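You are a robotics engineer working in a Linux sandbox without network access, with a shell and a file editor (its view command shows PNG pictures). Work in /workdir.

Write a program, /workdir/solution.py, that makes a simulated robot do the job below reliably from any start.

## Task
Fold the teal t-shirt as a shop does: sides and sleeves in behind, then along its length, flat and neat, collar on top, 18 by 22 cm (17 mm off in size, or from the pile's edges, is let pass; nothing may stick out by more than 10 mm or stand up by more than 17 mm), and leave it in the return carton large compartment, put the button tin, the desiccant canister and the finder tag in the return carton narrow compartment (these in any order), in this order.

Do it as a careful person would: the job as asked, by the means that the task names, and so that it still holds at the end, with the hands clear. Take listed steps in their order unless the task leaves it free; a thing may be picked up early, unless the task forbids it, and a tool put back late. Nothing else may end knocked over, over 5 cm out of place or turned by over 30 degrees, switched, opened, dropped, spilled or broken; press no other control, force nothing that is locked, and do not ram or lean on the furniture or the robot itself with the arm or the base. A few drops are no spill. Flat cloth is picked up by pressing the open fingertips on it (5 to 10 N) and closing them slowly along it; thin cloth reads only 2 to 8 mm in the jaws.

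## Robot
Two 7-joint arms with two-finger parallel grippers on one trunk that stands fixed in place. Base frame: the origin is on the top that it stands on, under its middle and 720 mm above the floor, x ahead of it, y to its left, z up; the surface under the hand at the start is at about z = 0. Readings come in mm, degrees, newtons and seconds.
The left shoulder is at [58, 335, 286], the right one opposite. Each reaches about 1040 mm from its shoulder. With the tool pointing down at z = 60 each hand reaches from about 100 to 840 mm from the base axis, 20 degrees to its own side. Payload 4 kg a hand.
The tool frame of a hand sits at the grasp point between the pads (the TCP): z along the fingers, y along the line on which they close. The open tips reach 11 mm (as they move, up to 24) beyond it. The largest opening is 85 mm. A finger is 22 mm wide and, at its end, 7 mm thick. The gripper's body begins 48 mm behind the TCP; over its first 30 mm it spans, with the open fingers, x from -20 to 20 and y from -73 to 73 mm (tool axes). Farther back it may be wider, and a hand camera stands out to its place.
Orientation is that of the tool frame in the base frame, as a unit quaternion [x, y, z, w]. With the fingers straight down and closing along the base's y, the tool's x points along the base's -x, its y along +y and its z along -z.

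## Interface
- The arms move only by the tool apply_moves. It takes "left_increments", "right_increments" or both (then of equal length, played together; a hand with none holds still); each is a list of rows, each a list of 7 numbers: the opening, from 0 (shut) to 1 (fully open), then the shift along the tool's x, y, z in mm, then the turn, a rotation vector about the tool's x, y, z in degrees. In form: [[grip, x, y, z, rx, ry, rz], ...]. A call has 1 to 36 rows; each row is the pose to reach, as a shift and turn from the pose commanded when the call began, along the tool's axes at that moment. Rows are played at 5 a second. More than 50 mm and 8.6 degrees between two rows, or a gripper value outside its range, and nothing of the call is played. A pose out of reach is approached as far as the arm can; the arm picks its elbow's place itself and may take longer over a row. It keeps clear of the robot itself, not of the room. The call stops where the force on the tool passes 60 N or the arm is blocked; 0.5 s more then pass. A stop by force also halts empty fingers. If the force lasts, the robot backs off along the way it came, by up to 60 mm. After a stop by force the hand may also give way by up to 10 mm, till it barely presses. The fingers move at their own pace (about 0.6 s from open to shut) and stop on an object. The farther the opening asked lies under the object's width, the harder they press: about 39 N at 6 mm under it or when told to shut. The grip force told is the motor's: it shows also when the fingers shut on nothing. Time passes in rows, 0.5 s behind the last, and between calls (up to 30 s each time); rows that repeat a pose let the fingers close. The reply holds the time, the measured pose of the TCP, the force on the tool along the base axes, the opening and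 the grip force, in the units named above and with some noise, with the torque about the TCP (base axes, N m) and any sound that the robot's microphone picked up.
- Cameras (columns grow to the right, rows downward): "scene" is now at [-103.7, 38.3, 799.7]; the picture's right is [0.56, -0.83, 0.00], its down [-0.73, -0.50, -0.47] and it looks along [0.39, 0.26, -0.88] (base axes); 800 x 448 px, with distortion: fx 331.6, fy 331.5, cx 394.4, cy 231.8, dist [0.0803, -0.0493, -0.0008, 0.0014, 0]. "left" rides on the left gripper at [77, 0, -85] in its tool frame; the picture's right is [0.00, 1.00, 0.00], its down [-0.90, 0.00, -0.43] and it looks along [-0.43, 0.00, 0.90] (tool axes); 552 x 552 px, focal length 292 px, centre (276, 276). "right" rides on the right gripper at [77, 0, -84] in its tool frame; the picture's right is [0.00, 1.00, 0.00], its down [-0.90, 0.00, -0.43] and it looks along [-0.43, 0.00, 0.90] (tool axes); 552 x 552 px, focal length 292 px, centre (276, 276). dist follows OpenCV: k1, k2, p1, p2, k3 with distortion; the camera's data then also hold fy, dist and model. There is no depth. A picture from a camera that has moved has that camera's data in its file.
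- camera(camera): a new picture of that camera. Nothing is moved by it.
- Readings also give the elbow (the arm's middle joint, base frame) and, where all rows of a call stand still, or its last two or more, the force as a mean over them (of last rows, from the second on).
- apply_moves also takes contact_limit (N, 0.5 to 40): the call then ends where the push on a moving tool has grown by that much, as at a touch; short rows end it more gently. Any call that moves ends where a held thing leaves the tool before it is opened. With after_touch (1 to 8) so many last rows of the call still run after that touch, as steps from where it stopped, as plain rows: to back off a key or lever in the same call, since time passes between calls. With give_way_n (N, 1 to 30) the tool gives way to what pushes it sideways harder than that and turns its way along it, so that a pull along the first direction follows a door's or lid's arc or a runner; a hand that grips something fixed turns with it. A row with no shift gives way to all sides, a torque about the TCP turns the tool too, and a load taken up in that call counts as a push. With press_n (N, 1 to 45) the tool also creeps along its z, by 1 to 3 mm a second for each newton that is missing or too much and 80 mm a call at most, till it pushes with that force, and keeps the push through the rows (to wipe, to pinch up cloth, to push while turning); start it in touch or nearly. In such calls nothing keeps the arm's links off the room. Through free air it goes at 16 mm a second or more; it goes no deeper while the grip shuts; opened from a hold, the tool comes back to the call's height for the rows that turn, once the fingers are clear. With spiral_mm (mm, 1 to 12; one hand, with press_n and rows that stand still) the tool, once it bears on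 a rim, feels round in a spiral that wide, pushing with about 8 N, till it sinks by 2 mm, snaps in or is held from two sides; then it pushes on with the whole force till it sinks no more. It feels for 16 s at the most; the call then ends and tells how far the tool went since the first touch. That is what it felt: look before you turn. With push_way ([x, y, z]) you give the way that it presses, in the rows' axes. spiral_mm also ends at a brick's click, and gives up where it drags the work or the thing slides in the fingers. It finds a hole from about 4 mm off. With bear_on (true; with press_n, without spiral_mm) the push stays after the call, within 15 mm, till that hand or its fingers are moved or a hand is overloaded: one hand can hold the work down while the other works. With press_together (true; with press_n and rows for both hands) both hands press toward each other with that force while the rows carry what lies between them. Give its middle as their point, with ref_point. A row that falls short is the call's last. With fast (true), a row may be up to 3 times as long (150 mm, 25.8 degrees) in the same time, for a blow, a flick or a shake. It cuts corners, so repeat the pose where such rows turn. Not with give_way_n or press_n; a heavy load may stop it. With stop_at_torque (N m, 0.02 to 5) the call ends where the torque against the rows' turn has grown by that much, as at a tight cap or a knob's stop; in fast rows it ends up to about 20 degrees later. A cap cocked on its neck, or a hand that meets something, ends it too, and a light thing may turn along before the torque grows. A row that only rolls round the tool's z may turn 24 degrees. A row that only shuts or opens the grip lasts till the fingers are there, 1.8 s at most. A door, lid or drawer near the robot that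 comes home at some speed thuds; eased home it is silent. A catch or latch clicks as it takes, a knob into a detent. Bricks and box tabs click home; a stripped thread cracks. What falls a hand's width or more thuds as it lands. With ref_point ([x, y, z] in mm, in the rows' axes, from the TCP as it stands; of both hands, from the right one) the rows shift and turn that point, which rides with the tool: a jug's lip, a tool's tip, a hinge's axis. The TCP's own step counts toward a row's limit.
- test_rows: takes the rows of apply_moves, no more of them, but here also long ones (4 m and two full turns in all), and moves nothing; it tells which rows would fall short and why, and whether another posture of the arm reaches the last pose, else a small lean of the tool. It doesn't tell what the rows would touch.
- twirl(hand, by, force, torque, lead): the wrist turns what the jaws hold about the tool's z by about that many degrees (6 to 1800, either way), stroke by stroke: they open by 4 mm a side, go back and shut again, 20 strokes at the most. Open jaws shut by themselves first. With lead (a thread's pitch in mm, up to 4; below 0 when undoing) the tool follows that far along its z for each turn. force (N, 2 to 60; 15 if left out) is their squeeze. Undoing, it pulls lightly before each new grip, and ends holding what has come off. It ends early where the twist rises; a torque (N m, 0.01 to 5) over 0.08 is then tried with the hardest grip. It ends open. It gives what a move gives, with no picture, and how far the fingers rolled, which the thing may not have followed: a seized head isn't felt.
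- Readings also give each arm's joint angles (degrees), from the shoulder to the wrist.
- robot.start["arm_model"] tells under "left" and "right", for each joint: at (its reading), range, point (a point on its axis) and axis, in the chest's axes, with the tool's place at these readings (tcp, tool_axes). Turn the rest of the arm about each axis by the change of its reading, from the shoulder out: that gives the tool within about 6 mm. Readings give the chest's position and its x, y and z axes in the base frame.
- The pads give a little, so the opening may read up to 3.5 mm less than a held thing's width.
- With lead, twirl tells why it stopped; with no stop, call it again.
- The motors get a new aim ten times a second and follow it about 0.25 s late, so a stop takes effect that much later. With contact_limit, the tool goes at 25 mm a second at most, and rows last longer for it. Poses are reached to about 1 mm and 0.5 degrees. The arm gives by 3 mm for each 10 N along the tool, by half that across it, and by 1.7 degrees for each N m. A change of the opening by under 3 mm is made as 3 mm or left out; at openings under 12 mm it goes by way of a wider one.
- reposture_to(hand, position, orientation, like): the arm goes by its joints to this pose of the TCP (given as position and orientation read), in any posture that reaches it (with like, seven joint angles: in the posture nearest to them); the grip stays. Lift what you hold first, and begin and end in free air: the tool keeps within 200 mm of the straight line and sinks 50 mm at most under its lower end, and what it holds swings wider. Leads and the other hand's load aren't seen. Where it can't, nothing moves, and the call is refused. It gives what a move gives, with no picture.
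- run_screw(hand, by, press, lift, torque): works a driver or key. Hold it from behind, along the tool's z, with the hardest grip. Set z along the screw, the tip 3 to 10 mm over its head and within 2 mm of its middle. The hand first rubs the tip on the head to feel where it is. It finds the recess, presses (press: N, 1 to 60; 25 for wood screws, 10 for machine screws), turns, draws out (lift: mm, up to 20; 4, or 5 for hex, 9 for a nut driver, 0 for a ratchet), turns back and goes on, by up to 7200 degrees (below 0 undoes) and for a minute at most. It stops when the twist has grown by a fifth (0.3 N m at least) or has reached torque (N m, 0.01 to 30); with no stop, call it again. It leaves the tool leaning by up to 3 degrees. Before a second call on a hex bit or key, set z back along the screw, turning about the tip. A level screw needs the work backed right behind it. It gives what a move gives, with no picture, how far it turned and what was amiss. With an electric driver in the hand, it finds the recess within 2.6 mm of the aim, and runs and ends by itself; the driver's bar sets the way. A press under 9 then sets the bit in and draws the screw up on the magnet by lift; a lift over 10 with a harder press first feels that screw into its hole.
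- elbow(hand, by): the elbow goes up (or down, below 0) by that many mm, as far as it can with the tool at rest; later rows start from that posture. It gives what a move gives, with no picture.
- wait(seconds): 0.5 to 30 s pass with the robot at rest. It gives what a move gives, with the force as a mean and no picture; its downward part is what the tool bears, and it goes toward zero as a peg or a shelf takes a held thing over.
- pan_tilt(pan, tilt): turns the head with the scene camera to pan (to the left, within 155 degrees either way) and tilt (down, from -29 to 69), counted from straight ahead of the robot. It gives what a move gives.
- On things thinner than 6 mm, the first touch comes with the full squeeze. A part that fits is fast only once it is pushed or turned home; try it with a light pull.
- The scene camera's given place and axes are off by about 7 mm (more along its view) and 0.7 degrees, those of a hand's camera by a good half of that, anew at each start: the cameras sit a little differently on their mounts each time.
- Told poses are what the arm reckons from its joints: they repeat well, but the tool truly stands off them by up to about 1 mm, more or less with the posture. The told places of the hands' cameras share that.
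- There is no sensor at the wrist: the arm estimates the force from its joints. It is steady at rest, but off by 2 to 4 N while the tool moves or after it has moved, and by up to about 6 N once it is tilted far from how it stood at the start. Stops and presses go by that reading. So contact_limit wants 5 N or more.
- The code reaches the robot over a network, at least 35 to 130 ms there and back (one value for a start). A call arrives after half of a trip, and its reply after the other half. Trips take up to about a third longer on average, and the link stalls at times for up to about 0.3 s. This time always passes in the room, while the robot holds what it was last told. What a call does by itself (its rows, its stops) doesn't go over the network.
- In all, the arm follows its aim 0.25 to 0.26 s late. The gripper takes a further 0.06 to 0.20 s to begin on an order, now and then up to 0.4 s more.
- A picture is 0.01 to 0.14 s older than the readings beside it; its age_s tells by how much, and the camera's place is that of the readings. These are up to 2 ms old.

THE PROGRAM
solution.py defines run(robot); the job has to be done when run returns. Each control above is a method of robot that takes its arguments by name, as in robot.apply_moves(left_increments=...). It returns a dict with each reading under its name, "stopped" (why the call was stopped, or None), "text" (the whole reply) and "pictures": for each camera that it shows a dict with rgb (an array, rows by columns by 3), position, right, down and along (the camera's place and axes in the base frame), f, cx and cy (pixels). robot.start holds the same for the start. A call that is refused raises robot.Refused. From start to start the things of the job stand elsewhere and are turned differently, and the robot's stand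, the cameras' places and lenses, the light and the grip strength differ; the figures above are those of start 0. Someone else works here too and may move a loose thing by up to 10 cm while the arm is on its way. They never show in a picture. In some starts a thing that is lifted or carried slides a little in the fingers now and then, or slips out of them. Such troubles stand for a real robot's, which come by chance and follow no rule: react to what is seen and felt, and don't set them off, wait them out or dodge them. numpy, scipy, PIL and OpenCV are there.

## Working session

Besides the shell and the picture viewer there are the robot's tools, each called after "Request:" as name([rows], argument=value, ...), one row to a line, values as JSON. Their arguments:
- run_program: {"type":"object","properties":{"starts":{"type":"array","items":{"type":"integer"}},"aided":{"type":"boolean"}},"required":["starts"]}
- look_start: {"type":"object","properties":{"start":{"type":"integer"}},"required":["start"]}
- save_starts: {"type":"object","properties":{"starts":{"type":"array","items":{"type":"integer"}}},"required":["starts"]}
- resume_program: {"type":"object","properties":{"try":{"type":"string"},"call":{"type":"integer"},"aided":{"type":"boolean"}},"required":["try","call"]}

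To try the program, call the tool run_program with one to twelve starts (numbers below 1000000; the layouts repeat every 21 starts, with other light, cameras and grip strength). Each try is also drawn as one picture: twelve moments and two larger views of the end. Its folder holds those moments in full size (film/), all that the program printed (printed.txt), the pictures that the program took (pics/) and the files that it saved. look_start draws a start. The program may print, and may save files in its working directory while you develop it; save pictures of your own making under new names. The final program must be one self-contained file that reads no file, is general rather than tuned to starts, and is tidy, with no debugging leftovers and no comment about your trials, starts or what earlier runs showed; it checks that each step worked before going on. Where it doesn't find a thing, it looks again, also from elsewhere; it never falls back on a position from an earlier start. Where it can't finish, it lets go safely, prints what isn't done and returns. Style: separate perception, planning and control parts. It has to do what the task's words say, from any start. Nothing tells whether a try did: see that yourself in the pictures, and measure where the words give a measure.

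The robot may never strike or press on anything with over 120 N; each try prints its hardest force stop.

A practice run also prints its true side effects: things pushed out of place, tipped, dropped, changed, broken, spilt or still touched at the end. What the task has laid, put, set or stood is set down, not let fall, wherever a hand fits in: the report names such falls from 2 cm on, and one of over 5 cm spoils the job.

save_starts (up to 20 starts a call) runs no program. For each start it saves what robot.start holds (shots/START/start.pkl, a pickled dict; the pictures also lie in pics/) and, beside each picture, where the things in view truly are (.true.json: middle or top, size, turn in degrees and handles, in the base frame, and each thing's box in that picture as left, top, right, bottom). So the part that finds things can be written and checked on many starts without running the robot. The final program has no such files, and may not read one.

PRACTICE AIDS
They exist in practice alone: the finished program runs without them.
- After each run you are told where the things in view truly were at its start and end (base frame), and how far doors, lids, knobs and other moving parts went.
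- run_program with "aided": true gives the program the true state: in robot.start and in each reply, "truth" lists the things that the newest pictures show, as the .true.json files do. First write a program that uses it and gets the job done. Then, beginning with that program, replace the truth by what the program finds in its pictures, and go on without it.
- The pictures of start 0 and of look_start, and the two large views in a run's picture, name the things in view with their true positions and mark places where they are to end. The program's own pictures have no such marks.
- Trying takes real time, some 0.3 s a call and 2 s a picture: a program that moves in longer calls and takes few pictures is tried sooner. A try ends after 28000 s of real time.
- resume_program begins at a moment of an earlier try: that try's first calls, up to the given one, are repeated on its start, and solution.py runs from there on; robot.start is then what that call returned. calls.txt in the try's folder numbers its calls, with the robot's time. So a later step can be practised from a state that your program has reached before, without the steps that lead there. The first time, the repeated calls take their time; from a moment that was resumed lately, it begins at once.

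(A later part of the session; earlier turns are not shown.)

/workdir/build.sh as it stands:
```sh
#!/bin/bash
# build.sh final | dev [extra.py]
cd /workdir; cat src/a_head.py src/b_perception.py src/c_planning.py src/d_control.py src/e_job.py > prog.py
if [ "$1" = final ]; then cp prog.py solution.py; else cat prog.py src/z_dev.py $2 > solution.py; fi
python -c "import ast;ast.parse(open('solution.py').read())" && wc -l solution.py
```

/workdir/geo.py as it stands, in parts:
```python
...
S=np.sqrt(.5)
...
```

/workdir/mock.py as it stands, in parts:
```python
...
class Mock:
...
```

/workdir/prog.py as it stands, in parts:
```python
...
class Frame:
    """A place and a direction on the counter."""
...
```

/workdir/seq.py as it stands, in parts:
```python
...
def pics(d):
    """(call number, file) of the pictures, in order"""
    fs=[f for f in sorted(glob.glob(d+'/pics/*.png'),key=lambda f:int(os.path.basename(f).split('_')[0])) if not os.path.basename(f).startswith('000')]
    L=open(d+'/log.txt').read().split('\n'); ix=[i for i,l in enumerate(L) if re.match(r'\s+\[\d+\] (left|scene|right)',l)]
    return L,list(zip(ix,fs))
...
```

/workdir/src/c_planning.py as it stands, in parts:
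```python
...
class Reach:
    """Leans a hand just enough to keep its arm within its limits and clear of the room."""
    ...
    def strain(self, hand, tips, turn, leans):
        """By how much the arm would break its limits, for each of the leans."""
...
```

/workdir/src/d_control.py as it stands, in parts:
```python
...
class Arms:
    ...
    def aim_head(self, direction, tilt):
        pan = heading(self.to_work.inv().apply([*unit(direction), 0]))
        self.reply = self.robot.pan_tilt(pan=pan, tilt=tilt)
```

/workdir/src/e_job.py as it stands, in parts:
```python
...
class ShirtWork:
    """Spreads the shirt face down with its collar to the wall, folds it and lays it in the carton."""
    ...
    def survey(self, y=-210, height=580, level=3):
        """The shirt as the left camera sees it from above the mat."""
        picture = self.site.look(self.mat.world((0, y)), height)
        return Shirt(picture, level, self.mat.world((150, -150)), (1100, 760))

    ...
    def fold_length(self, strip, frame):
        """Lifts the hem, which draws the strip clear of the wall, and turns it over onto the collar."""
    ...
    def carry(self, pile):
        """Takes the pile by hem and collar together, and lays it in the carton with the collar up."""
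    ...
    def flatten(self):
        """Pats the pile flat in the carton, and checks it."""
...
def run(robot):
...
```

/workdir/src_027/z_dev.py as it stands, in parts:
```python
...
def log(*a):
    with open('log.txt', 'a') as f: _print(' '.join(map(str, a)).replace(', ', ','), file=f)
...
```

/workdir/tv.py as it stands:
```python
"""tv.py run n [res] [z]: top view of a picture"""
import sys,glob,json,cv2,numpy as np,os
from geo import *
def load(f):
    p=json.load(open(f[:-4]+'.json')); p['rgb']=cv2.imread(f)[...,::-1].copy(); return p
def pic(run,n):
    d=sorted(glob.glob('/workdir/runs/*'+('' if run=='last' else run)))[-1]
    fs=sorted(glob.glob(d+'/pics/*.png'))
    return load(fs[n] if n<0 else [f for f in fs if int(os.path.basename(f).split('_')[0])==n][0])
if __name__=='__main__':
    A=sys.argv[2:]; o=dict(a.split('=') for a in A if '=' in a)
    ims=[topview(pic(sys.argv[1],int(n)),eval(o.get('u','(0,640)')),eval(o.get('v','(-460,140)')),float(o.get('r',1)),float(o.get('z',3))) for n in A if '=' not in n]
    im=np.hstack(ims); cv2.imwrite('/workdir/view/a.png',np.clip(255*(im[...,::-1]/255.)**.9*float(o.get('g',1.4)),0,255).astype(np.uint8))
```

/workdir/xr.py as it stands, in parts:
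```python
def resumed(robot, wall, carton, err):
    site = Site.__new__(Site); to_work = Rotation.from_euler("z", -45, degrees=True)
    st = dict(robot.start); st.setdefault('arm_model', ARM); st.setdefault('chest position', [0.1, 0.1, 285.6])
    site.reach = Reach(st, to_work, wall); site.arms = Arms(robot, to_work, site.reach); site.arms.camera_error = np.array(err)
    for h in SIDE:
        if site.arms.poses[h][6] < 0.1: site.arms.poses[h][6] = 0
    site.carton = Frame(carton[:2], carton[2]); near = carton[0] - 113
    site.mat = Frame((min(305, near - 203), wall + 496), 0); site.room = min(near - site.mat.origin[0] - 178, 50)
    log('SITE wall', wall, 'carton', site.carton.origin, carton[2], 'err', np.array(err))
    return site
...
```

```bash
cd /workdir; sed -i 's/def resumed(robot, wall, carton, err):/def resumed(robot, wall, carton, err, angle=-45):/; s/Rotation.from_euler("z", -45, degrees=True)$/Rotation.from_euler("z", angle, degrees=True)/' xr.py; cat xr.py > x2.py; cat >> x2.py <<'E'
def dev(robot):
    site = resumed(robot, -452, (685.5, -12.1, 0.9), (3.7, -3.9), -44.5); w = ShirtWork(site)
    site.arms.aim_head(-10, 50)
    strip = w.survey(level=6)
    w.carry(w.fold_length(strip, Frame((305, 46), 0.8))); w.flatten()
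E
./build.sh dev x2.py; python - <<'E'
import os,mock,solution as S,glob
from seq import pics
os.remove('log.txt')
L,P=pics('runs/028_start15'); A={int(L[i].split()[0][1:-1]):f for i,f in P if 'left' in f}
m=mock.Mock(15,[A[73],A[73],A[82],A[84],A[95],A[99]]); m.w=5.0
orig=S.Reach.settled
def st(self,hand,w,slack=0,level=False):
    p=orig(self,hand,w,slack,level); e=self.strain(hand,p[:3],p[3],p[None,4:6])[0]
    if e>max(slack,2): S.log('   STRAIN',hand,S.np.round(p),round(e))
    return p
S.Reach.settled=st; S.run(m)
E
grep -v "^     \|NOTE" log.txt | cut -c1-140
```

```text
1187 solution.py
pile 183x221 rag 5
pile 204x232 rag 11
SITE wall -452 carton [685.5 -12.1] 0.9 err [ 3.7 -3.9]
[1 0 t=0.0] aim_head<dev pan_tilt L[622,82,294] t135 l[0,0] w85.1 F[0,0,0] | R[295,-233,288] t135 l[0,0] w85.1 F[0,0,0] 
[2 0 t=6.5] look<survey 29 L[304,-112,458] t-90 l[0,-10] w5.0 F[0,0,0] | R[57,-318,200] t39 l[0,0] w85.0 F[0,0,0] 
[4 0 t=8.0] release<pinch 4 L[304,-112,493] t-90 l[0,-10] w34.0 F[0,0,0] | R[57,-318,200] t39 l[0,0] w85.0 F[0,0,0] 
[5 0 t=11.3] pinch<fold_length 13 L[364,42,125] t0 l[-27,0] w48.0 F[0,0,0] | R[252,39,123] t1 l[14,-2] w48.0 F[0,0,0] 
[6 0 t=13.0] pinch<fold_length 5 L[364,42,5] t0 l[-27,0] w48.0 F[0,0,0] | R[252,39,3] t1 l[14,-2] w48.0 F[0,0,0] 
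[7 0 t=14.9] pinch<fold_length 6 L[364,18,5] t0 l[-27,0] w5.0 F[0,0,0] | R[252,15,3] t1 l[14,-2] w5.0 F[0,0,0] 
[8 0 t=18.2] draw<fold_length 13 L[365,-101,168] t0 l[-10,0] w5.0 F[0,0,0] | R[253,-102,168] t0 l[14,0] w5.0 F[0,0,0] 
[10 0 t=21.5] draw<fold_length 13 L[366,-354,22] t0 l[-10,0] w5.0 F[0,0,0] | R[254,-354,22] t0 l[9,0] w5.0 F[0,0,0] 
[11 0 t=23.2] release<fold_length 5 L[366,-354,117] t0 l[-10,0] w34.0 F[0,0,0] | R[254,-354,117] t0 l[9,0] w34.0 F[0,0,0] 
[12 0 t=26.3] look<survey 12 L[304,-142,328] t-90 l[0,-10] w5.0 F[0,0,0] | R[57,-318,200] t39 l[0,0] w34.0 F[0,0,0] 
PRINT pile 183x221 rag 5
[14 0 t=28.8] look<see_carton 9 L[686,39,358] t-90 l[0,-10] w5.0 F[0,0,0] | R[57,-318,200] t39 l[0,0] w34.0 F[0,0,0] 
[16 1 t=31.9] carry<dev 12 L[409,-367,210] t-1 l[0,-3] w5.0 F[0,0,0] | R[209,-367,180] t-1 l[0,-3] w5.0 F[0,0,0] 
[17 1 t=33.4] release<pinch 4 L[409,-367,245] t-1 l[0,-3] w34.0 F[0,0,0] | R[209,-367,215] t-1 l[0,-3] w34.0 F[0,0,0] 
[18 1 t=35.1] pinch<carry 5 L[366,-386,124] t-1 l[-9,-9] w54.0 F[0,0,0] | R[253,-383,123] t0 l[6,-9] w54.0 F[0,0,0] 
[19 1 t=36.8] pinch<carry 5 L[366,-386,4] t-1 l[-9,-9] w54.0 F[0,0,0] | R[253,-383,3] t0 l[6,-9] w54.0 F[0,0,0] 
[20 1 t=38.7] pinch<carry 6 L[365,-359,2] t-1 l[-9,-9] w5.0 F[0,0,0] | R[253,-356,1] t0 l[6,-9] w5.0 F[0,0,0] 
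[21 1 t=41.8] draw<carry 12 L[366,-257,265] t-0 l[-10,0] w5.0 F[0,0,0] | R[254,-257,265] t-0 l[14,0] w5.0 F[0,0,0] 
[22 1 t=44.9] draw<carry 12 L[742,-149,265] t0 l[-10,0] w5.0 F[0,0,0] | R[630,-150,265] t-2 l[30,9] w5.0 F[0,0,0] 
[24 1 t=48.6] draw<carry 15 L[741,21,16] t0 l[-10,0] w5.0 F[0,0,0] | R[629,20,16] t-1 l[30,6] w5.0 F[0,0,0] 
[25 1 t=50.5] release<carry 6 L[741,21,111] t0 l[-10,0] w34.0 F[0,0,0] | R[629,20,111] t-2 l[30,9] w34.0 F[0,0,0] 
[26 1 t=54.2] look<flatten 15 L[686,7,298] t-90 l[0,-10] w5.0 F[0,0,0] | R[57,-318,200] t39 l[0,0] w34.0 F[0,0,0] 
[28 1 t=62.1] flatten<dev 36 L[636,-2,12] t-92 l[0,0] w42.5 F[0,0,0] | R[57,-318,200] t39 l[0,0] w34.0 F[0,0,0] 
[29 1 t=64.4] flatten<dev 8 L[681,-37,120] t-92 l[0,0] w42.5 F[0,0,0] | R[57,-318,200] t39 l[0,0] w34.0 F[0,0,0] 
[30 1 t=66.1] look<flatten 5 L[686,7,298] t-90 l[0,-10] w5.0 F[0,0,0] | R[57,-318,200] t39 l[0,0] w34.0 F[0,0,0] 
PRINT pile 204x232 rag 11
```

```bash
cd /workdir && ls && wc -l src/* && cat build.sh && cat x2.py
```

```text
__pycache__
aided.py
build.sh
cu.py
dev.py
geo.py
grid.py
joints.txt
kin.py
layouts.json
lg.sh
lib.py
log.txt
mock.py
mont.py
pics
piles.py
prog.py
rope.py
runs
seq.py
shots
show.py
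solution.py
src
src_027
st.py
start0
surveys.py
t1.py
t2.py
t3.py
t4.py
t5.py
t6.py
t7.py
t8.py
truthlib.py
tv.py
view
x1.py
x2.py
xr.py
   86 src/a_head.py
  238 src/b_perception.py
  271 src/c_planning.py
  115 src/d_control.py
  418 src/e_job.py
   40 src/z_dev.py
 1168 total
#!/bin/bash
# build.sh final | dev [extra.py]
cd /workdir; cat src/a_head.py src/b_perception.py src/c_planning.py src/d_control.py src/e_job.py > prog.py
if [ "$1" = final ]; then cp prog.py solution.py; else cat prog.py src/z_dev.py $2 > solution.py; fi
python -c "import ast;ast.parse(open('solution.py').read())" && wc -l solution.py
def resumed(robot, wall, carton, err, angle=-45):
    site = Site.__new__(Site); to_work = Rotation.from_euler("z", angle, degrees=True)
    st = dict(robot.start); st.setdefault('arm_model', ARM); st.setdefault('chest position', [0.1, 0.1, 285.6])
    site.reach = Reach(st, to_work, wall); site.arms = Arms(robot, to_work, site.reach); site.arms.camera_error = np.array(err)
    for h in SIDE:
        if site.arms.poses[h][6] < 0.1: site.arms.poses[h][6] = 0
    site.carton = Frame(carton[:2], carton[2]); near = carton[0] - 113
    site.mat = Frame((min(305, near - 203), wall + 496), 0); site.room = min(near - site.mat.origin[0] - 178, 50)
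    log('SITE wall', wall, 'carton', site.carton.origin, carton[2], 'err', np.array(err))
    return site
def _cp(pile):
    frame, size = pile.box(); print(f"pile {size[0]:.0f}x{size[1]:.0f} rag {pile.raggedness(frame):.0f}")
ShirtWork.check_pile = staticmethod(_cp)
ARM = {'left': {'point': [[60.0, 330.0, -128.3], [60.1, 335.4, 0.0], [91.4, 341.4, 208.1], [126.1, 335.7, 415.6], [296.9, 441.1, 359.0], [382.0, 497.3, 330.4], [382.2, 497.2, 163.0]], 'tcp': [382.2, 497.3, 20.9]}, 'right': {'point': [[60.0, -330.0, -128.3], [64.1, -333.4, 0.0], [126.0, -269.0, 190.6], [178.1, -196.3, 381.2], [306.1, -36.1, 343.3], [373.5, 43.3, 324.1], [373.6, 43.6, 156.6]], 'tcp': [373.8, 43.6, 14.6]}}
def dev(robot):
    site = resumed(robot, -452, (685.5, -12.1, 0.9), (3.7, -3.9), -44.5); w = ShirtWork(site)
    site.arms.aim_head(-10, 50)
    strip = w.survey(level=6)
    w.carry(w.fold_length(strip, Frame((305, 46), 0.8))); w.flatten()
```

```bash
cd /workdir && cat src/a_head.py src/b_perception.py
```

```text
"""Folds a teal t-shirt, lays it in the return carton and puts three small things beside it.

Lengths are in mm and angles in degrees. The work frame has its origin under the robot, u along
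the wall behind the counter, v away from that wall and z up.
"""
from collections import namedtuple

import cv2
import numpy as np
from scipy import ndimage, optimize
from scipy.spatial.transform import Rotation

LEFT, RIGHT = "left", "right"
SIDE = {LEFT: 1, RIGHT: -1}

# Half of the flat shirt's outline, from the middle of the hem; the collar lies toward -y.
HEM_CORNER, ARMPIT, CUFF_FOOT, CUFF = (162, 0), (165, -259), (203, -256), (255, -338)
SHOULDER, COLLAR, SHIRT_AREA = (144, -398), (54, -440), 155000
PILE_SIZE = np.array([180.0, 220.0])

COUNTER_DEPTH = 700.0
CARTON_SIZE, CARTON_HEIGHT, CARTON_FLOOR = np.array([226.0, 330.0]), 36.0, 4.0
DIVIDER, LARGE_MIDDLE, NARROW_MIDDLE = 102.0, -30.5, 133.0  # along the carton, from its middle
LARGE_SIZE, NARROW_SIZE = np.array([220.0, 263.0]), np.array([220.0, 58.0])

Thing = namedtuple("Thing", "name colour length width height slot")
THINGS = (Thing("button tin", "red", 37, 37, 20, -66),
          Thing("desiccant canister", "white", 26, 26, 34, 70),
          Thing("finder tag", "orange", 50, 28, 21, 4))


class Setback(Exception):
    """A step did not work, or what it needs was not found."""


# ------------------------------------------------------------------------------------- geometry

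def unit(angle):
    return np.stack([np.cos(np.radians(angle)), np.sin(np.radians(angle))], -1)


def heading(vector):
    return float(np.degrees(np.arctan2(vector[1], vector[0])))


def length(vectors):
    return np.linalg.norm(vectors, axis=-1)


def wrapped(angle, period=360):
    return (angle + period / 2) % period - period / 2


def turned(points, angle):
    x, y = unit(angle)
    return np.asarray(points, float) @ np.array([[x, y], [-y, x]])


def polyline(corners, gap=12):
    """Evenly spaced points along the lines between the corners."""
    corners = np.asarray(corners, float)
    return np.vstack([np.linspace(a, b, int(length(b - a) / gap) + 1, endpoint=False)
                      for a, b in zip(corners, corners[1:])] + [corners[-1:]])


def rectangle(size):
    return np.array([(1, 1), (-1, 1), (-1, -1), (1, -1), (1, 1)]) * np.asarray(size) / 2


class Frame:
    """A place and a direction on the counter."""

    def __init__(self, origin, angle):
        self.origin, self.angle = np.asarray(origin, float), float(angle)

    def world(self, points):
        return self.origin + turned(points, self.angle)

    def local(self, points):
        return turned(np.asarray(points) - self.origin, -self.angle)

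    def gap(self, points, size):
        """How far the points lie outside a rectangle of that size about the origin."""
        return length(np.clip(abs(self.local(points)) - np.asarray(size) / 2, 0, None))


# ----------------------------------------------------------------------------------- perception

class Picture:
    """A camera's picture with the camera's place in the work frame.

    `error` is how far the camera sees things off at 500 mm, along its picture's right and down.
    """

    def __init__(self, data, to_work, error=(0, 0)):
        self.rgb = cv2.GaussianBlur(data["rgb"].astype(np.float32), (0, 0), 0.6)
        self.axes = to_work.apply([data["right"], data["down"], data["along"]])
        self.position = to_work.apply(data["position"]) - np.dot(error, self.axes[:2]) / 2
        self.focal = np.array([data["f"], data.get("fy") or data["f"]])
        self.middle = np.array([data["cx"], data["cy"]]) + self.focal * error / 1000
        self.distortion = data.get("dist")

    def colours(self, points, height):
        """The colours seen at a grid of points (u, v) at that height; black where out of view."""
        rays = (np.dstack([points, np.full(points.shape[:2], height)]) - self.position) @ self.axes.T
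        x, y = (rays[..., axis] / np.maximum(rays[..., 2], 1) for axis in (0, 1))
        square = x * x + y * y
        if self.distortion is not None:
            k1, k2, p1, p2, k3 = self.distortion
            radial = 1 + square * (k1 + square * (k2 + square * k3))
            x, y = (x * radial + 2 * p1 * x * y + p2 * (square + 2 * x * x),
                    y * radial + 2 * p2 * x * y + p1 * (square + 2 * y * y))
        pixels = np.where(square[..., None] < 2.5, np.dstack([x, y]) * self.focal + self.middle, -9)
        return cv2.remap(self.rgb, pixels.astype(np.float32), None, cv2.INTER_LINEAR)


class TopView:
    """A picture as seen from straight above at one height, with a cell for each mm."""

    def __init__(self, picture, height, middle, size):
        self.corner = np.round(np.asarray(middle) - np.asarray(size) / 2)
        self.grid = np.dstack(np.meshgrid(np.arange(size[0]), np.arange(size[1]))) + self.corner
        self.red, self.green, self.blue = np.moveaxis(picture.colours(self.grid, height), -1, 0)
        self.seen = self.green > 0

    def mask(self, colour):
        red, green, blue = self.red, self.green, self.blue
        counter = np.median(green[self.seen]) if self.seen.any() else 255
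        if colour == "teal":
            return ((green + blue) / 2 - red > (red + green + blue) / 15 + 4) & (green > 0.8 * blue)
        if colour == "red":
            return (red - green > 0.55 * counter) & (green - blue < 0.4 * (red - green))
        if colour == "white":
            return (blue > 1.7 * counter) & (red < 1.3 * blue)
        return (green - blue > 0.17 * (green + blue) + 2) & (red > 0.85 * green)

    def at(self, field, points):
        cells = np.moveaxis(np.asarray(points) - self.corner, -1, 0)[::-1]
        return ndimage.map_coordinates(field, cells, order=1, mode="nearest")


def patches(mask, least):
    """The connected patches of a mask with at least that area, holes filled, largest first."""
    mask = cv2.morphologyEx(mask.astype(np.uint8), cv2.MORPH_OPEN, np.ones((3, 3), np.uint8))
    rims = cv2.findContours(mask, cv2.RETR_EXTERNAL, cv2.CHAIN_APPROX_NONE)[0]
    for rim in sorted(rims, key=cv2.contourArea, reverse=True):
        if cv2.contourArea(rim) >= least:
            yield cv2.drawContours(np.zeros_like(mask), [rim], 0, 1, cv2.FILLED) > 0, rim[:, 0]


class Outline:
    """One patch of a top view."""

    def __init__(self, view, mask, rim):
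        self.view, self.mask = view, mask
        self.points, self.rim = view.grid[mask], rim + view.corner
        self.middle = self.points.mean(0)
        inside, outside = (cv2.distanceTransform(part.astype(np.uint8), cv2.DIST_L2, 5)
                           for part in (mask, ~mask))
        self.depths = inside - outside

    def depth(self, points):
        """How far the points lie inside the rim; below 0 outside."""
        return self.view.at(self.depths, points)

    def fit(self, edges, inner, angles=range(-180, 180, 6)):
        """The frame that lays `edges` on the rim with `inner` covered, and the mean miss."""
        def misses(points):
            depth = self.depth(points)
            depth[..., len(edges):] = np.minimum(depth[..., len(edges):], 0)
            return depth

        def rough(angle):
            placed = turned(shape, angle)
            origins = self.rim[::7] - placed[0]
            cost = np.minimum(abs(misses(origins[:, None] + placed)), 30).sum(1)
            return cost.min(), *origins[cost.argmin()], angle

        shape = np.vstack([edges, inner])
        best = optimize.least_squares(lambda x: misses(Frame(x[:2], x[2]).world(shape)),
                                      min(map(rough, angles))[1:], loss="soft_l1", f_scale=3,
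                                      x_scale=(1, 1, 0.3), diff_step=1e-3, max_nfev=30)
        return Frame(best.x[:2], wrapped(best.x[2])), abs(best.fun).sum() / len(edges)

    def box(self, about=0):
        """Frame and size of the smallest rectangle round the patch, its x nearest to `about`."""
        middle, _, angle = cv2.minAreaRect(self.rim.astype(np.float32))
        frame = Frame(middle, about + wrapped(angle - about, 90))
        return frame, np.ptp(frame.local(self.rim), axis=0) + 1


def find_wall(picture, angles, distances):
    """Direction of the wall's foot and its distance to the right of the robot's middle."""
    def contrast(angle):
        feet = np.dstack(np.meshgrid(np.arange(-200, 900, 20), -distances))
        wall, counter = (picture.colours(turned(feet + (0, shift), angle), 0)[..., 1:].sum(-1)
                         for shift in (-gap, gap))
        step = np.clip(np.log((wall + 1) / (counter + 1)), -0.1, 0.8)
        return (step * (wall > 0) * (counter > 0)).sum(1)

    gap = 1.5 * (distances[1] - distances[0])
    scores = np.array([contrast(angle) for angle in angles])
    angle, distance = np.unravel_index(scores.argmax(), scores.shape)
    if scores.max() < 3:
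        raise Setback("the wall behind the counter is not in view")
    return angles[angle], distances[distance]


def find_carton(picture, middle, size):
    """The carton's frame; its y points to the narrow compartment."""
    view = TopView(picture, CARTON_HEIGHT, middle, size)
    edges, inner = polyline(rectangle(CARTON_SIZE)), polyline(rectangle(CARTON_SIZE / 2), 50)
    cardboard = view.mask("orange")
    filled = ndimage.binary_closing(cardboard | view.mask("teal"), iterations=3)
    fits = [Outline(view, mask, rim).fit(edges, inner, range(-90, 90, 5))
            for whole in (cardboard, filled) for mask, rim in patches(whole, 0.6 * CARTON_SIZE.prod())
            if cardboard[mask].sum() > 0.12 * CARTON_SIZE.prod()]
    fits = [(miss, frame) for frame, miss in fits if miss < 25]
    if not fits:
        raise Setback("the return carton is not in view")
    frame = min(fits, key=lambda fit: fit[0])[1]
    across = np.dstack(np.meshgrid(np.arange(-80, 81, 8), DIVIDER + np.arange(-16, 17)))
    ridges = [abs(np.diff(view.at(view.green, frame.world(end * across)).mean(1), 2)).sum()
              for end in (1, -1)]
    return frame if ridges[0] > ridges[1] else Frame(frame.origin, wrapped(frame.angle + 180))


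def find_thing(picture, thing, middle, size, carton, wall):
    """The frame of a small thing on the counter or in the carton, its x along the thing, or None."""
    view = TopView(picture, thing.height / 2, middle, size)
    colours = {colour: view.mask(colour) for colour in ("red", "orange", "white")}
    tint, in_carton = view.green / (view.red + 1), carton.gap(view.grid, CARTON_SIZE + 8) == 0
    cardboard = in_carton & colours["orange"]
    if cardboard.any():
        colours["orange"] &= ~in_carton | (tint < 0.87 * np.median(tint[cardboard]))
    for colour in ("red", "orange"):
        for patch, _ in patches(colours[colour], 300):
            colours["white"] &= ~patch
    colours["orange"] &= ~colours["red"] & (view.red > 1.85 * view.blue)
    ground = (view.red > 1.08 * view.blue) | view.mask("teal")
    found = []
    for patch in patches(colours[thing.colour], 0.5 * thing.length * thing.width):
        outline = Outline(view, *patch)
        frame, extent = outline.box()
        excess = np.sort(extent) - (thing.width, thing.length)
        around = (outline.depths > -10) & (outline.depths < -4)
        on_counter = 0 < frame.origin[1] - wall < COUNTER_DEPTH and ground[around].mean() > 0.5
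        if on_counter and excess.min() > -7 and excess.max() < 0.7 * thing.height + 5:
            angle = frame.angle + 90 * (extent[1] > extent[0])
            found.append((abs(excess).sum(), Frame(frame.origin, angle)))
    return min(found, key=lambda match: match[0])[1] if found else None


Flank = namedtuple("Flank", "side sleeve hem miss")


class Shirt(Outline):
    """The shirt as it shows from above."""

    def __init__(self, picture, height, middle, size):
        view = TopView(picture, height, middle, size)
        patch = next(patches(view.mask("teal"), 8000), None)
        if patch is None:
            raise Setback("the t-shirt is not in view")
        super().__init__(view, *patch)
        self.shows_print = (view.mask("orange") & self.mask).sum() > 120

    def edge(self, frame, axis, sign, at, half=6):
        """How far the cloth reaches along a signed axis of the frame, in a band about `at`."""
        rim = frame.local(self.rim)
        band = rim[abs(rim[:, 1 - axis] - at) <= half, axis]
        if not len(band):
            raise Setback("the t-shirt's edge is not where it should be")
        return sign * (sign * band).max()

    def tip(self, scores):
        """The best scored point of the rim, and the heading from there into the cloth."""
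        point = self.rim[np.argmax(scores)]
        return point, heading(self.points[length(self.points - point) < 45].mean(0) - point)

    def pointedness(self):
        """For each point of the rim, the share of bare counter round it."""
        return 1 - self.view.at(cv2.GaussianBlur(self.mask.astype(np.float32), (0, 0), 18), self.rim)

    def body(self):
        """Frame of the shirt as it lies with its collar to the wall, and the mean and worst miss."""
        half = np.vstack([polyline([HEM_CORNER, (ARMPIT[0], ARMPIT[1] + 25)]),
                          polyline([(6, 0), HEM_CORNER])[:-1], polyline([SHOULDER, COLLAR])])
        edges = np.vstack([half, half * (-1, 1)])
        inner = polyline([(-130, -300), (130, -300)], 40)
        frame, miss = self.fit(edges, inner, range(-12, 13, 4))
        return frame, miss, abs(self.depth(frame.world(edges))).max()

    def flank(self, side):
        """A sleeve that lies flat and the hem corner below it, each with the shirt's frame; or None."""
        mirror = np.array([side, 1])
        edges = mirror * np.vstack([polyline([CUFF, CUFF_FOOT, np.subtract(CUFF_FOOT, (22, 0))], 6),
                                    polyline([CUFF, SHOULDER])[1:]])
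        inner = mirror * polyline([(150, -140), (140, -240), (200, -310), (100, -370)], 40)
        sleeve, miss = self.fit(edges, inner, range(-72, 73, 4))
        rim = sleeve.local(self.rim) * mirror
        corner = rim[np.argmax(rim @ (0.5, 1) - 999 * (rim[:, 0] < 90))]
        if miss > 3.5 or abs(self.depth(sleeve.world(edges))).max() > 13 or abs(corner[1] + 30) > 55:
            return None
        corner, armpit = sleeve.world(mirror * [corner, ARMPIT])
        angle = heading(corner - armpit) - 90
        return Flank(side, sleeve, Frame(corner - turned(mirror * HEM_CORNER, angle), wrapped(angle)), miss)

    def is_flat(self):
        """Whether the whole shirt shows, with no pleat and nothing tucked under."""
        frame, miss, worst = self.body()
        span = np.ptp(frame.local(self.rim)[:, 0])
        return miss < 3.2 and worst < 14 and span > 2 * CUFF[0] - 35

    def raggedness(self, frame):
        """How far the cloth sticks out beyond the straight run of its four edges, at the most."""
        rim, worst = frame.local(self.rim), 0
        for axis, sign in ((0, 1), (0, -1), (1, 1), (1, -1)):
            span = 0.8 * abs(rim[:, 1 - axis]).max()
            run = [sign * self.edge(frame, axis, sign, at) for at in np.linspace(-span, span, 15)]
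            worst = max(worst, (sign * rim[:, axis]).max() - np.median(run))
        return worst
```

```bash
cd /workdir && cat src/c_planning.py src/d_control.py
```

```text
# ------------------------------------------------------------------------------------- planning
# A pose is the array (u, v, z, turn, lean u, lean v, grip): the point between the fingertips, the
# heading of the hand's camera side, the fingers' lean from straight down, and the opening (0 to 1).

JAW = 85.0
PINCH_DEPTH = 18.0
PAIR_OFFSET = 56.0  # of each hand from the middle line, where both hold one end of the folded shirt
CAMERA_FROM_TIPS = np.array([77.0, 0.0, -110.0])


def pose(place, z, turn, grip=0.0, lean=(0, 0)):
    return np.array([*place, z, turn, *lean, grip], float)


def changed(base, rise=0, grip=None):
    return pose(base[:2], base[2] + rise, base[3], base[6] if grip is None else grip, base[4:6])


def orientation(turn, lean):
    lean = np.radians(lean)
    tilt = np.stack([lean[..., 1], -lean[..., 0], 0 * lean[..., 0]], -1)
    return Rotation.from_rotvec(tilt) * Rotation.from_euler("xz", [180, turn], degrees=True)


def tip_reach(grip):
    """How far the fingertips reach beyond the tool's centre point."""
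    return np.interp(grip, [0.25, 0.5, 0.75, 1.0], [24.7, 22.6, 18.8, 12.3])


def view_pose(place, height, turn):
    """The pose that has the hand's camera above a place, looking nearly straight down."""
    lean = 10 * unit(turn)
    tips = np.array([*place, height]) - orientation(turn, lean).apply(CAMERA_FROM_TIPS)
    return pose(tips[:2], tips[2], turn, 0, lean)


def in_rows(start, waypoints, step):
    """Cuts the ways of the hands, played together, into rows that the robot accepts."""
    rows = []
    for end in waypoints:
        change = end - start
        travel = length(change[:, :3]) + 0.45 * length(change[:, 4:6]) + 27 * abs(change[:, 6])
        count = max(travel.max() / step, length(change[:, 3:6]).max() / 8, 1)
        rows.extend(np.linspace(start, end, int(np.ceil(count - 1e-6)) + 1)[1:])
        start = end
    return rows


class Reach:
    """Leans a hand just enough to keep its arm within its limits and clear of the room."""

    LEANS = np.array([(u, v) for u in range(-75, 76, 3) for v in range(-75, 76, 3)], float)
    HULL = np.array([(x, y, -72) for x in (-20, 20) for y in (-70, 70)]
                    + [(x, y, -134) for x in (-42, 42) for y in (-62, 62)]
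                    + [(98, y, -109) for y in (-20, 20)]
                    + [(x, y, -194) for x in (-45, 85) for y in (-48, 48)], float)

    def __init__(self, start, to_work, wall):
        self.wall, self.shoulders = wall, {}
        for hand in SIDE:
            model = start["arm_model"][hand]
            shoulder, elbow, wrist = np.array(model["point"])[1::2]
            self.shoulders[hand] = to_work.apply(shoulder + start["chest position"])
            self.links = length([elbow - shoulder, wrist - elbow, model["tcp"] - wrist]) + (0, 0, 24)

    def bearing(self, hand, place):
        return heading(np.asarray(place[:2]) - self.shoulders[hand][:2])

    def turn_for(self, hand, place, axis, liked):
        """The turn along an axis, either way, that the wrist allows and that is nearest `liked`."""
        bearing = self.bearing(hand, place)
        turns = [axis + 180 * k for k in range(-3, 4) if abs(axis + 180 * k - bearing) < 150]
        return min(turns, key=lambda turn: abs(turn - liked))

    def strain(self, hand, tips, turn, leans):
        """By how much the arm would break its limits, for each of the leans."""
        upper, fore, palm = self.links
        axes = orientation(turn, leans).as_matrix()
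        fingers, shoulder = axes[..., 2], self.shoulders[hand]
        wrist = tips - palm * fingers
        span, radius = length(wrist - shoulder), length((wrist - shoulder)[:, :2])
        outward = (wrist - shoulder)[:, :2] / radius[:, None]
        rise = (np.arctan2(wrist[:, 2] - shoulder[2], radius)
                + np.arccos(np.clip((upper ** 2 + span ** 2 - fore ** 2) / (2 * upper * span), -1, 1)))
        elbow = shoulder + upper * np.c_[np.cos(rise)[:, None] * outward, np.sin(rise)]
        forearm = (wrist - elbow) / length(wrist - elbow)[:, None]
        bend = np.degrees(np.arccos(np.clip((forearm * fingers).sum(1), -1, 1)))
        hull = tips + np.einsum("nij,kj->kni", axes, self.HULL)
        faults = [272 - span, span - 712, 150 - radius, 3 * (bend - 108), 85 - wrist[:, 2],
                  self.wall + 95 - wrist[:, 1], self.wall + 100 - elbow[:, 1],
                  shoulder[0] - 100 - elbow[:, 0] if hand == RIGHT else 0 * span,
                  100 - length(wrist[:, :2]), 80 - length((elbow + wrist)[:, :2] / 2),
                  *(self.wall + 12 - hull[..., 1]), *(12 - hull[..., 2]), *(62 - length(hull[..., :2])),
                  *np.minimum(350 - hull[..., 2], 65 - length(hull[..., :2] - self.shoulders[LEFT][:2]))]
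        if hand == RIGHT and tips[1] < self.wall + 218:
            # With a straight wrist the elbow can swing out, and here the wall is next to it.
            slant = [np.degrees(np.arctan2((way[:, :2] * outward).sum(1), -way[:, 2]))
                     for way in (forearm, fingers)]
            faults.append(3 * (18 - slant[0] + slant[1]))
        return np.clip(faults, 0, None).sum(0)

    def settled(self, hand, wanted, slack=0, level=False):
        """The wanted pose, with the nearest lean at which the arm can take it.

        With `level`, a lean that keeps both fingertips at one height is preferred.
        """
        if self.strain(hand, wanted[:3], wanted[3], wanted[None, 4:6])[0] <= slack:
            return wanted
        cost = (5 * self.strain(hand, wanted[:3], wanted[3], self.LEANS) + length(self.LEANS - wanted[4:6])
                + 4 * level * abs(self.LEANS @ unit(wanted[3] + 90)))
        return pose(wanted[:2], wanted[2], wanted[3], wanted[6], self.LEANS[cost.argmin()])

    def rows(self, poses, ways, step):
        """Rows (row, hand, pose) that lead from the present poses along the ways."""
        def settled(steps, slack):
            return [np.array([self.settled(hand, each, slack) for hand, each in zip(ways, both)])
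                    for both in steps]

        start = np.array([poses[hand] for hand in ways])
        rows = in_rows(start, settled(zip(*ways.values()), 3), step)
        return in_rows(start, settled(rows, 15), step + 1)


# `least` is the opening that shows when the fingers have all the layers that they are meant to hold.
Pinch = namedtuple("Pinch", "spot turn grip inward lean least", defaults=(None, (0, 0), 0.4))


def plan_pinch(reach, hand, pinch):
    """The poses of fingers that stand on the cloth and close on a spot, from open to shut.

    With `inward`, the heading from the cloth's edge into it, the inner finger stays on the spot
    while the outer one sweeps the edge up against it.
    """
    def touching(opening):
        x, y, _ = orientation(pinch.turn, lean).as_matrix().T
        pad = 0 if pinch.inward is None else np.sign(y[:2] @ unit(pinch.inward))
        half = opening * JAW / 2
        outer_raised = np.clip(-pad * half * y[2], 0, 2)
        return pose(pinch.spot - pad * half * y[:2], 11 * abs(x[2]) + half * abs(y[2]) - outer_raised,
                    pinch.turn, opening, lean)

    lean = pinch.lean
    for opening in (0, pinch.grip):
        lean = reach.settled(hand, touching(opening), level=True)[4:6]
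    return [touching(opening) for opening in np.linspace(pinch.grip, 0, int(11 * pinch.grip) + 1)]


def side_pinch(shirt, frame, side, y, turn):
    """A pinch of the shirt's side edge, at that distance from the hem."""
    spot = frame.world((shirt.edge(frame, 0, side, y, 9) - side * PINCH_DEPTH, y))
    return Pinch(spot, turn + frame.angle, 0.44, frame.angle + 90 + 90 * side)


def plan_holds(shirt, frame, edge):
    """For each hand a pinch on an edge of the shirt, and its place in the flat shirt's frame.

    The edge is "hem", "shoulders", or a side: 1 toward the carton, -1 toward the robot.
    """
    def hem_corner(side, turn):
        y = rim[np.argmax(rim @ (side, 1)), 1] - PINCH_DEPTH
        return side_pinch(shirt, frame, side, y, turn), (side * (HEM_CORNER[0] - 15), -PINCH_DEPTH)

    def cuff(side):
        y = rim[np.argmax(rim @ (side, -0.2)), 1] + 6
        return side_pinch(shirt, frame, side, y, 90), (side * (CUFF[0] - 17), CUFF[1] + 6)

    def shoulder(side):
        x, inward = side * (SHOULDER[0] - 15), frame.angle + 90 + 20 * side
        spot = frame.world((x, shirt.edge(frame, 1, -1, x, 3) + PINCH_DEPTH + 4))
        return Pinch(spot, inward - 90, 0.46, inward), (x + side * 6, SHOULDER[1] + 12)

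    rim = frame.local(shirt.rim)
    if edge == "hem":
        return {LEFT: hem_corner(1, -90), RIGHT: hem_corner(-1, 90)}
    if edge == "shoulders":
        return {LEFT: shoulder(1), RIGHT: shoulder(-1)}
    return {LEFT: hem_corner(edge, -90), RIGHT: cuff(edge)}


def choose_tip(shirt, reach, carton, avoid):
    """The tip that stands out best, handy for the right arm and away from the places to avoid."""
    scores = (length(shirt.rim - shirt.middle) + 250 * shirt.pointedness()
              - 0.3 * length(shirt.rim - reach.shoulders[RIGHT][:2])
              - 600 * (carton.gap(shirt.rim, CARTON_SIZE) < 50))
    for place in avoid:
        scores -= 300 * (length(shirt.rim - place) < 100)
    return shirt.tip(scores)


def plan_side_lay(mat, turns, way, beyond):
    """Lays a shirt that hangs by a hem corner and a cuff across the mat, along u (way: 1 or -1).

    The hands trail the far side over the counter as it lands, so that nothing stays tucked under,
    and end that far beyond the mat.
    """
    def at(hand, y, along, z, lean=0):
        u, v = mat.world((way * along, y - 10))
        return pose((max(u, 100) if hand == LEFT else u, v), z, turns[hand], lean=(-way * lean, 0))

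    hem = [(-195, 451), (-195, 411), (-195, 386), (-170, 305), (-80, 275), (20, 180),
           (85 + beyond, 60), (144 + beyond, 12, 10)]
    cuff = [(-270, 540), (-270, 500), (-200, 475), (-120, 400), (-30, 320), (70, 215),
            (165 + beyond, 70), (234 + beyond, 12, 10)]
    return {LEFT: [at(LEFT, -PINCH_DEPTH, *point) for point in hem],
            RIGHT: [at(RIGHT, CUFF[1], *point) for point in cuff]}


def plan_fold(frame, start, end, turn, rise, landing, lean, final_lean):
    """An arc that turns the cloth over, from one point of the frame to another."""
    start, end, lean, final_lean = (np.asarray(x, float) for x in (start, end, lean, final_lean))
    radius = length(end - start) / 2
    return [pose(frame.world(start + (end - start) * (1 - np.cos(np.pi * part)) / 2),
                 rise * radius * np.sin(np.pi * part) + landing * part + 2, turn + frame.angle,
                 lean=turned(lean + (final_lean - lean) * part, frame.angle))
            for part in (0.12, 0.27, 0.42, 0.57, 0.72, 0.87, 1)]


def plan_pair_way(frame, points):
    """The way of two hands that hold an end of the strip or the pile, by (y, z) in a frame."""
    return {hand: [pose(frame.world((side * PAIR_OFFSET, y)), z, frame.angle,
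                        lean=turned((2 - 12 * side, 0), frame.angle)) for y, z in points]
            for hand, side in SIDE.items()}


def plan_end_pinches(shirt, frame, sign, depth, scoop, least):
    """Two pinches of the strip's or the pile's end; `scoop` leans the outer fingers down."""
    pinches = {}
    for hand, side in SIDE.items():
        x = side * PAIR_OFFSET
        spot = frame.world((x, shirt.edge(frame, 1, sign, x) - sign * depth))
        pinches[hand] = Pinch(spot, frame.angle, (depth + 20) / JAW, frame.angle - 90 * sign,
                              turned((2 - 12 * side, -sign * scoop), frame.angle), least)
    return pinches


def plan_pats(frame, size):
    """Presses the folded end and the middle of the pile flat with both fingertips."""
    way = []
    for x, y in [(46, -0.42), (-46, -0.42), (-46, -0.26), (46, -0.26), (46, -0.05), (-46, -0.05),
                 (-46, 0.15), (46, 0.15)]:
        down = pose(frame.world((x, y * size[1])), CARTON_FLOOR + 8, frame.angle - 90, 0.5)
        way += [changed(down, 42), down, down, changed(down, 38)]
    return way


def plan_grasp(reach, thing, frame, obstacles):
    """The left hand's pose round a small thing, with the most room for its fingers."""
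    round_thing = thing.length == thing.width
    options = []
    for across in range(0, 180, 15) if round_thing else (0, 90):
        width = thing.length if across == 0 else thing.width
        turn = reach.turn_for(LEFT, frame.origin, frame.angle + across + 90, -45)
        for play in (22, 16, 10):
            grip = (width + play) / JAW
            grasp = reach.settled(LEFT, pose(frame.origin, 0.3 * thing.height + 2, turn, grip))
            room = Frame(frame.origin, turn).gap(obstacles, (22, width + play + 22)).min()
            cost = (6 * max(0, 7 - room) - play + 3 * abs(grasp[4:6] @ unit(turn + 90))
                    + abs(turn + 45) / 60 + 22 * (across != 0 and not round_thing))
            options.append((cost, grasp))
    return min(options, key=lambda option: option[0])[1]


def plan_setting(reach, thing, frame, grasp, carton):
    """The pose that stands a grasped thing upright in its slot of the narrow compartment."""
    along = frame.angle if thing.length > thing.width else grasp[3] + 90
    slot = carton.world((thing.slot, NARROW_MIDDLE))
    turn = reach.turn_for(LEFT, slot, grasp[3] + carton.angle - along, grasp[3])
    lean = turned(grasp[4:6], turn - grasp[3])
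    return pose(slot + 0.25 * lean, grasp[2] + CARTON_FLOOR, turn, 0, lean)


# -------------------------------------------------------------------------------------- control

class Arms:
    """Moves the hands through poses of the work frame and takes pictures."""

    def __init__(self, robot, to_work, reach):
        self.robot, self.to_work, self.reach = robot, to_work, reach
        self.reply, self.camera_error, self.poses = robot.start, np.zeros(2), {}
        for hand, side in SIDE.items():
            bearing = reach.bearing(hand, to_work.apply(self.reply[hand + "_position"]))
            self.poses[hand] = self.measured(hand, bearing - side * self.reply[hand + "_joint angles"][6],
                                             min(self.width(hand) / JAW, 1))

    def width(self, hand):
        return self.reply[hand + "_width"]

    def measured(self, hand, near_turn, grip):
        rotation = self.to_work * Rotation.from_quat(self.reply[hand + "_orientation"])
        fingers = rotation.apply([0, 0, 1])
        lean = unit(heading(fingers)) * np.degrees(np.arccos(np.clip(-fingers[2], -1, 1)))
        turn = (orientation(0, lean).inv() * rotation).as_rotvec(degrees=True)[2]
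        tips = self.to_work.apply(self.reply[hand + "_position"]) + tip_reach(grip) * fingers
        return pose(tips[:2], tips[2], near_turn + wrapped(-turn - near_turn), grip, lean)

    def increments(self, hand, rows):
        def tool(each):
            rotation = orientation(each[3], each[4:6])
            return each[:3] - rotation.apply([0, 0, tip_reach(each[6])]), rotation

        origin, rotation = tool(self.poses[hand])
        back = rotation.inv()
        return [np.r_[np.clip(row[6], 0, 1), back.apply(place - origin),
                      (back * turn).as_rotvec(degrees=True)].tolist()
                for row, (place, turn) in zip(rows, map(tool, rows))]

    def move(self, step=45, contact_limit=None, **ways):
        """Leads the hands along their ways; tells whether a touch ended the move."""
        rows = np.array(self.reach.rows(self.poses, ways, step))
        options = {"contact_limit": contact_limit} if contact_limit else {}
        for first in range(0, len(rows), 36):
            part = dict(zip(ways, rows[first:first + 36].swapaxes(0, 1)))
            self.reply = self.robot.apply_moves(
                **{hand + "_increments": self.increments(hand, part[hand]) for hand in ways}, **options)
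            stopped = self.reply["stopped"]
            for hand in ways:
                aim = part[hand][-1]
                now = self.measured(hand, aim[3], aim[6])
                short = length(now[:3] - aim[:3]) > 12 or length(now[3:6] - aim[3:6]) > 4
                self.poses[hand] = now if stopped or short else aim
            if stopped and not contact_limit:
                raise Setback(stopped)
            if stopped:
                return True
        for hand in ways:
            if self.to_work.apply(self.reply[hand + "_elbow"])[1] < self.reach.wall + 105:
                self.reply = self.robot.elbow(hand=hand, by=30)
        return False

    def unwind(self, hand):
        """Brings the elbow back over the line from shoulder to hand, if the arm has wound itself up."""
        joints, now = self.reply[hand + "_joint angles"], self.poses[hand]
        if abs(joints[2]) < 35:
            return
        bearing = self.reach.bearing(hand, now)
        swing = heading(self.to_work.inv().apply([*unit(bearing), 0]))
        like = [-SIDE[hand] * swing, 10, 0, joints[3], 0, joints[5], SIDE[hand] * (bearing - now[3])]
        try:
            self.reply = self.robot.reposture_to(hand=hand, position=list(self.reply[hand + "_position"]),
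                                                 orientation=list(self.reply[hand + "_orientation"]),
                                                 like=[float(angle) for angle in like])
        except self.robot.Refused as refusal:
            print(f"the {hand} arm keeps its posture:", refusal)

    def holds_cloth(self, hand):
        return self.poses[hand][6] == 0 and self.width(hand) > 0.4

    def check_hold(self, *hands):
        for hand in hands:
            if not self.holds_cloth(hand):
                raise Setback(f"the {hand} hand has no hold of the t-shirt")

    def approach(self, **ways):
        """Moves the hands, and checks that they have got there."""
        self.move(**ways)
        for hand, way in ways.items():
            if length(self.poses[hand][:3] - way[-1][:3]) > 10:
                raise Setback(f"the {hand} hand does not reach its place")

    def pinch(self, plans, clearance):
        """Brings the open fingers down from that height, and closes them."""
        self.approach(**{hand: [changed(self.poses[hand], max(0, clearance - 10 - self.poses[hand][2])),
                                changed(plan[0], clearance)] for hand, plan in plans.items()})
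        self.move(**{hand: [changed(plan[0], rise) for rise in (clearance / 2, 9, 0)]
                     for hand, plan in plans.items()})
        self.move(**{hand: plan[1:] for hand, plan in plans.items()})

    def draw(self, step=42, **ways):
        """Moves the hands with the cloth, and checks that they still have it."""
        holding = [hand for hand in ways if self.holds_cloth(hand)]
        self.move(step, **ways)
        self.check_hold(*holding)

    def release(self, *hands, grip=0.4, rise=95):
        self.move(**{hand: [changed(self.poses[hand], *step)
                            for step in ((1, grip / 2), (3, grip), (5, grip), (rise, grip))] for hand in hands})

    def picture(self, camera):
        data = self.robot.camera(camera=camera)["pictures"][camera]
        return Picture(data, self.to_work, self.camera_error * (camera == LEFT))

    def aim_head(self, direction, tilt):
        pan = heading(self.to_work.inv().apply([*unit(direction), 0]))
        self.reply = self.robot.pan_tilt(pan=pan, tilt=tilt)
```

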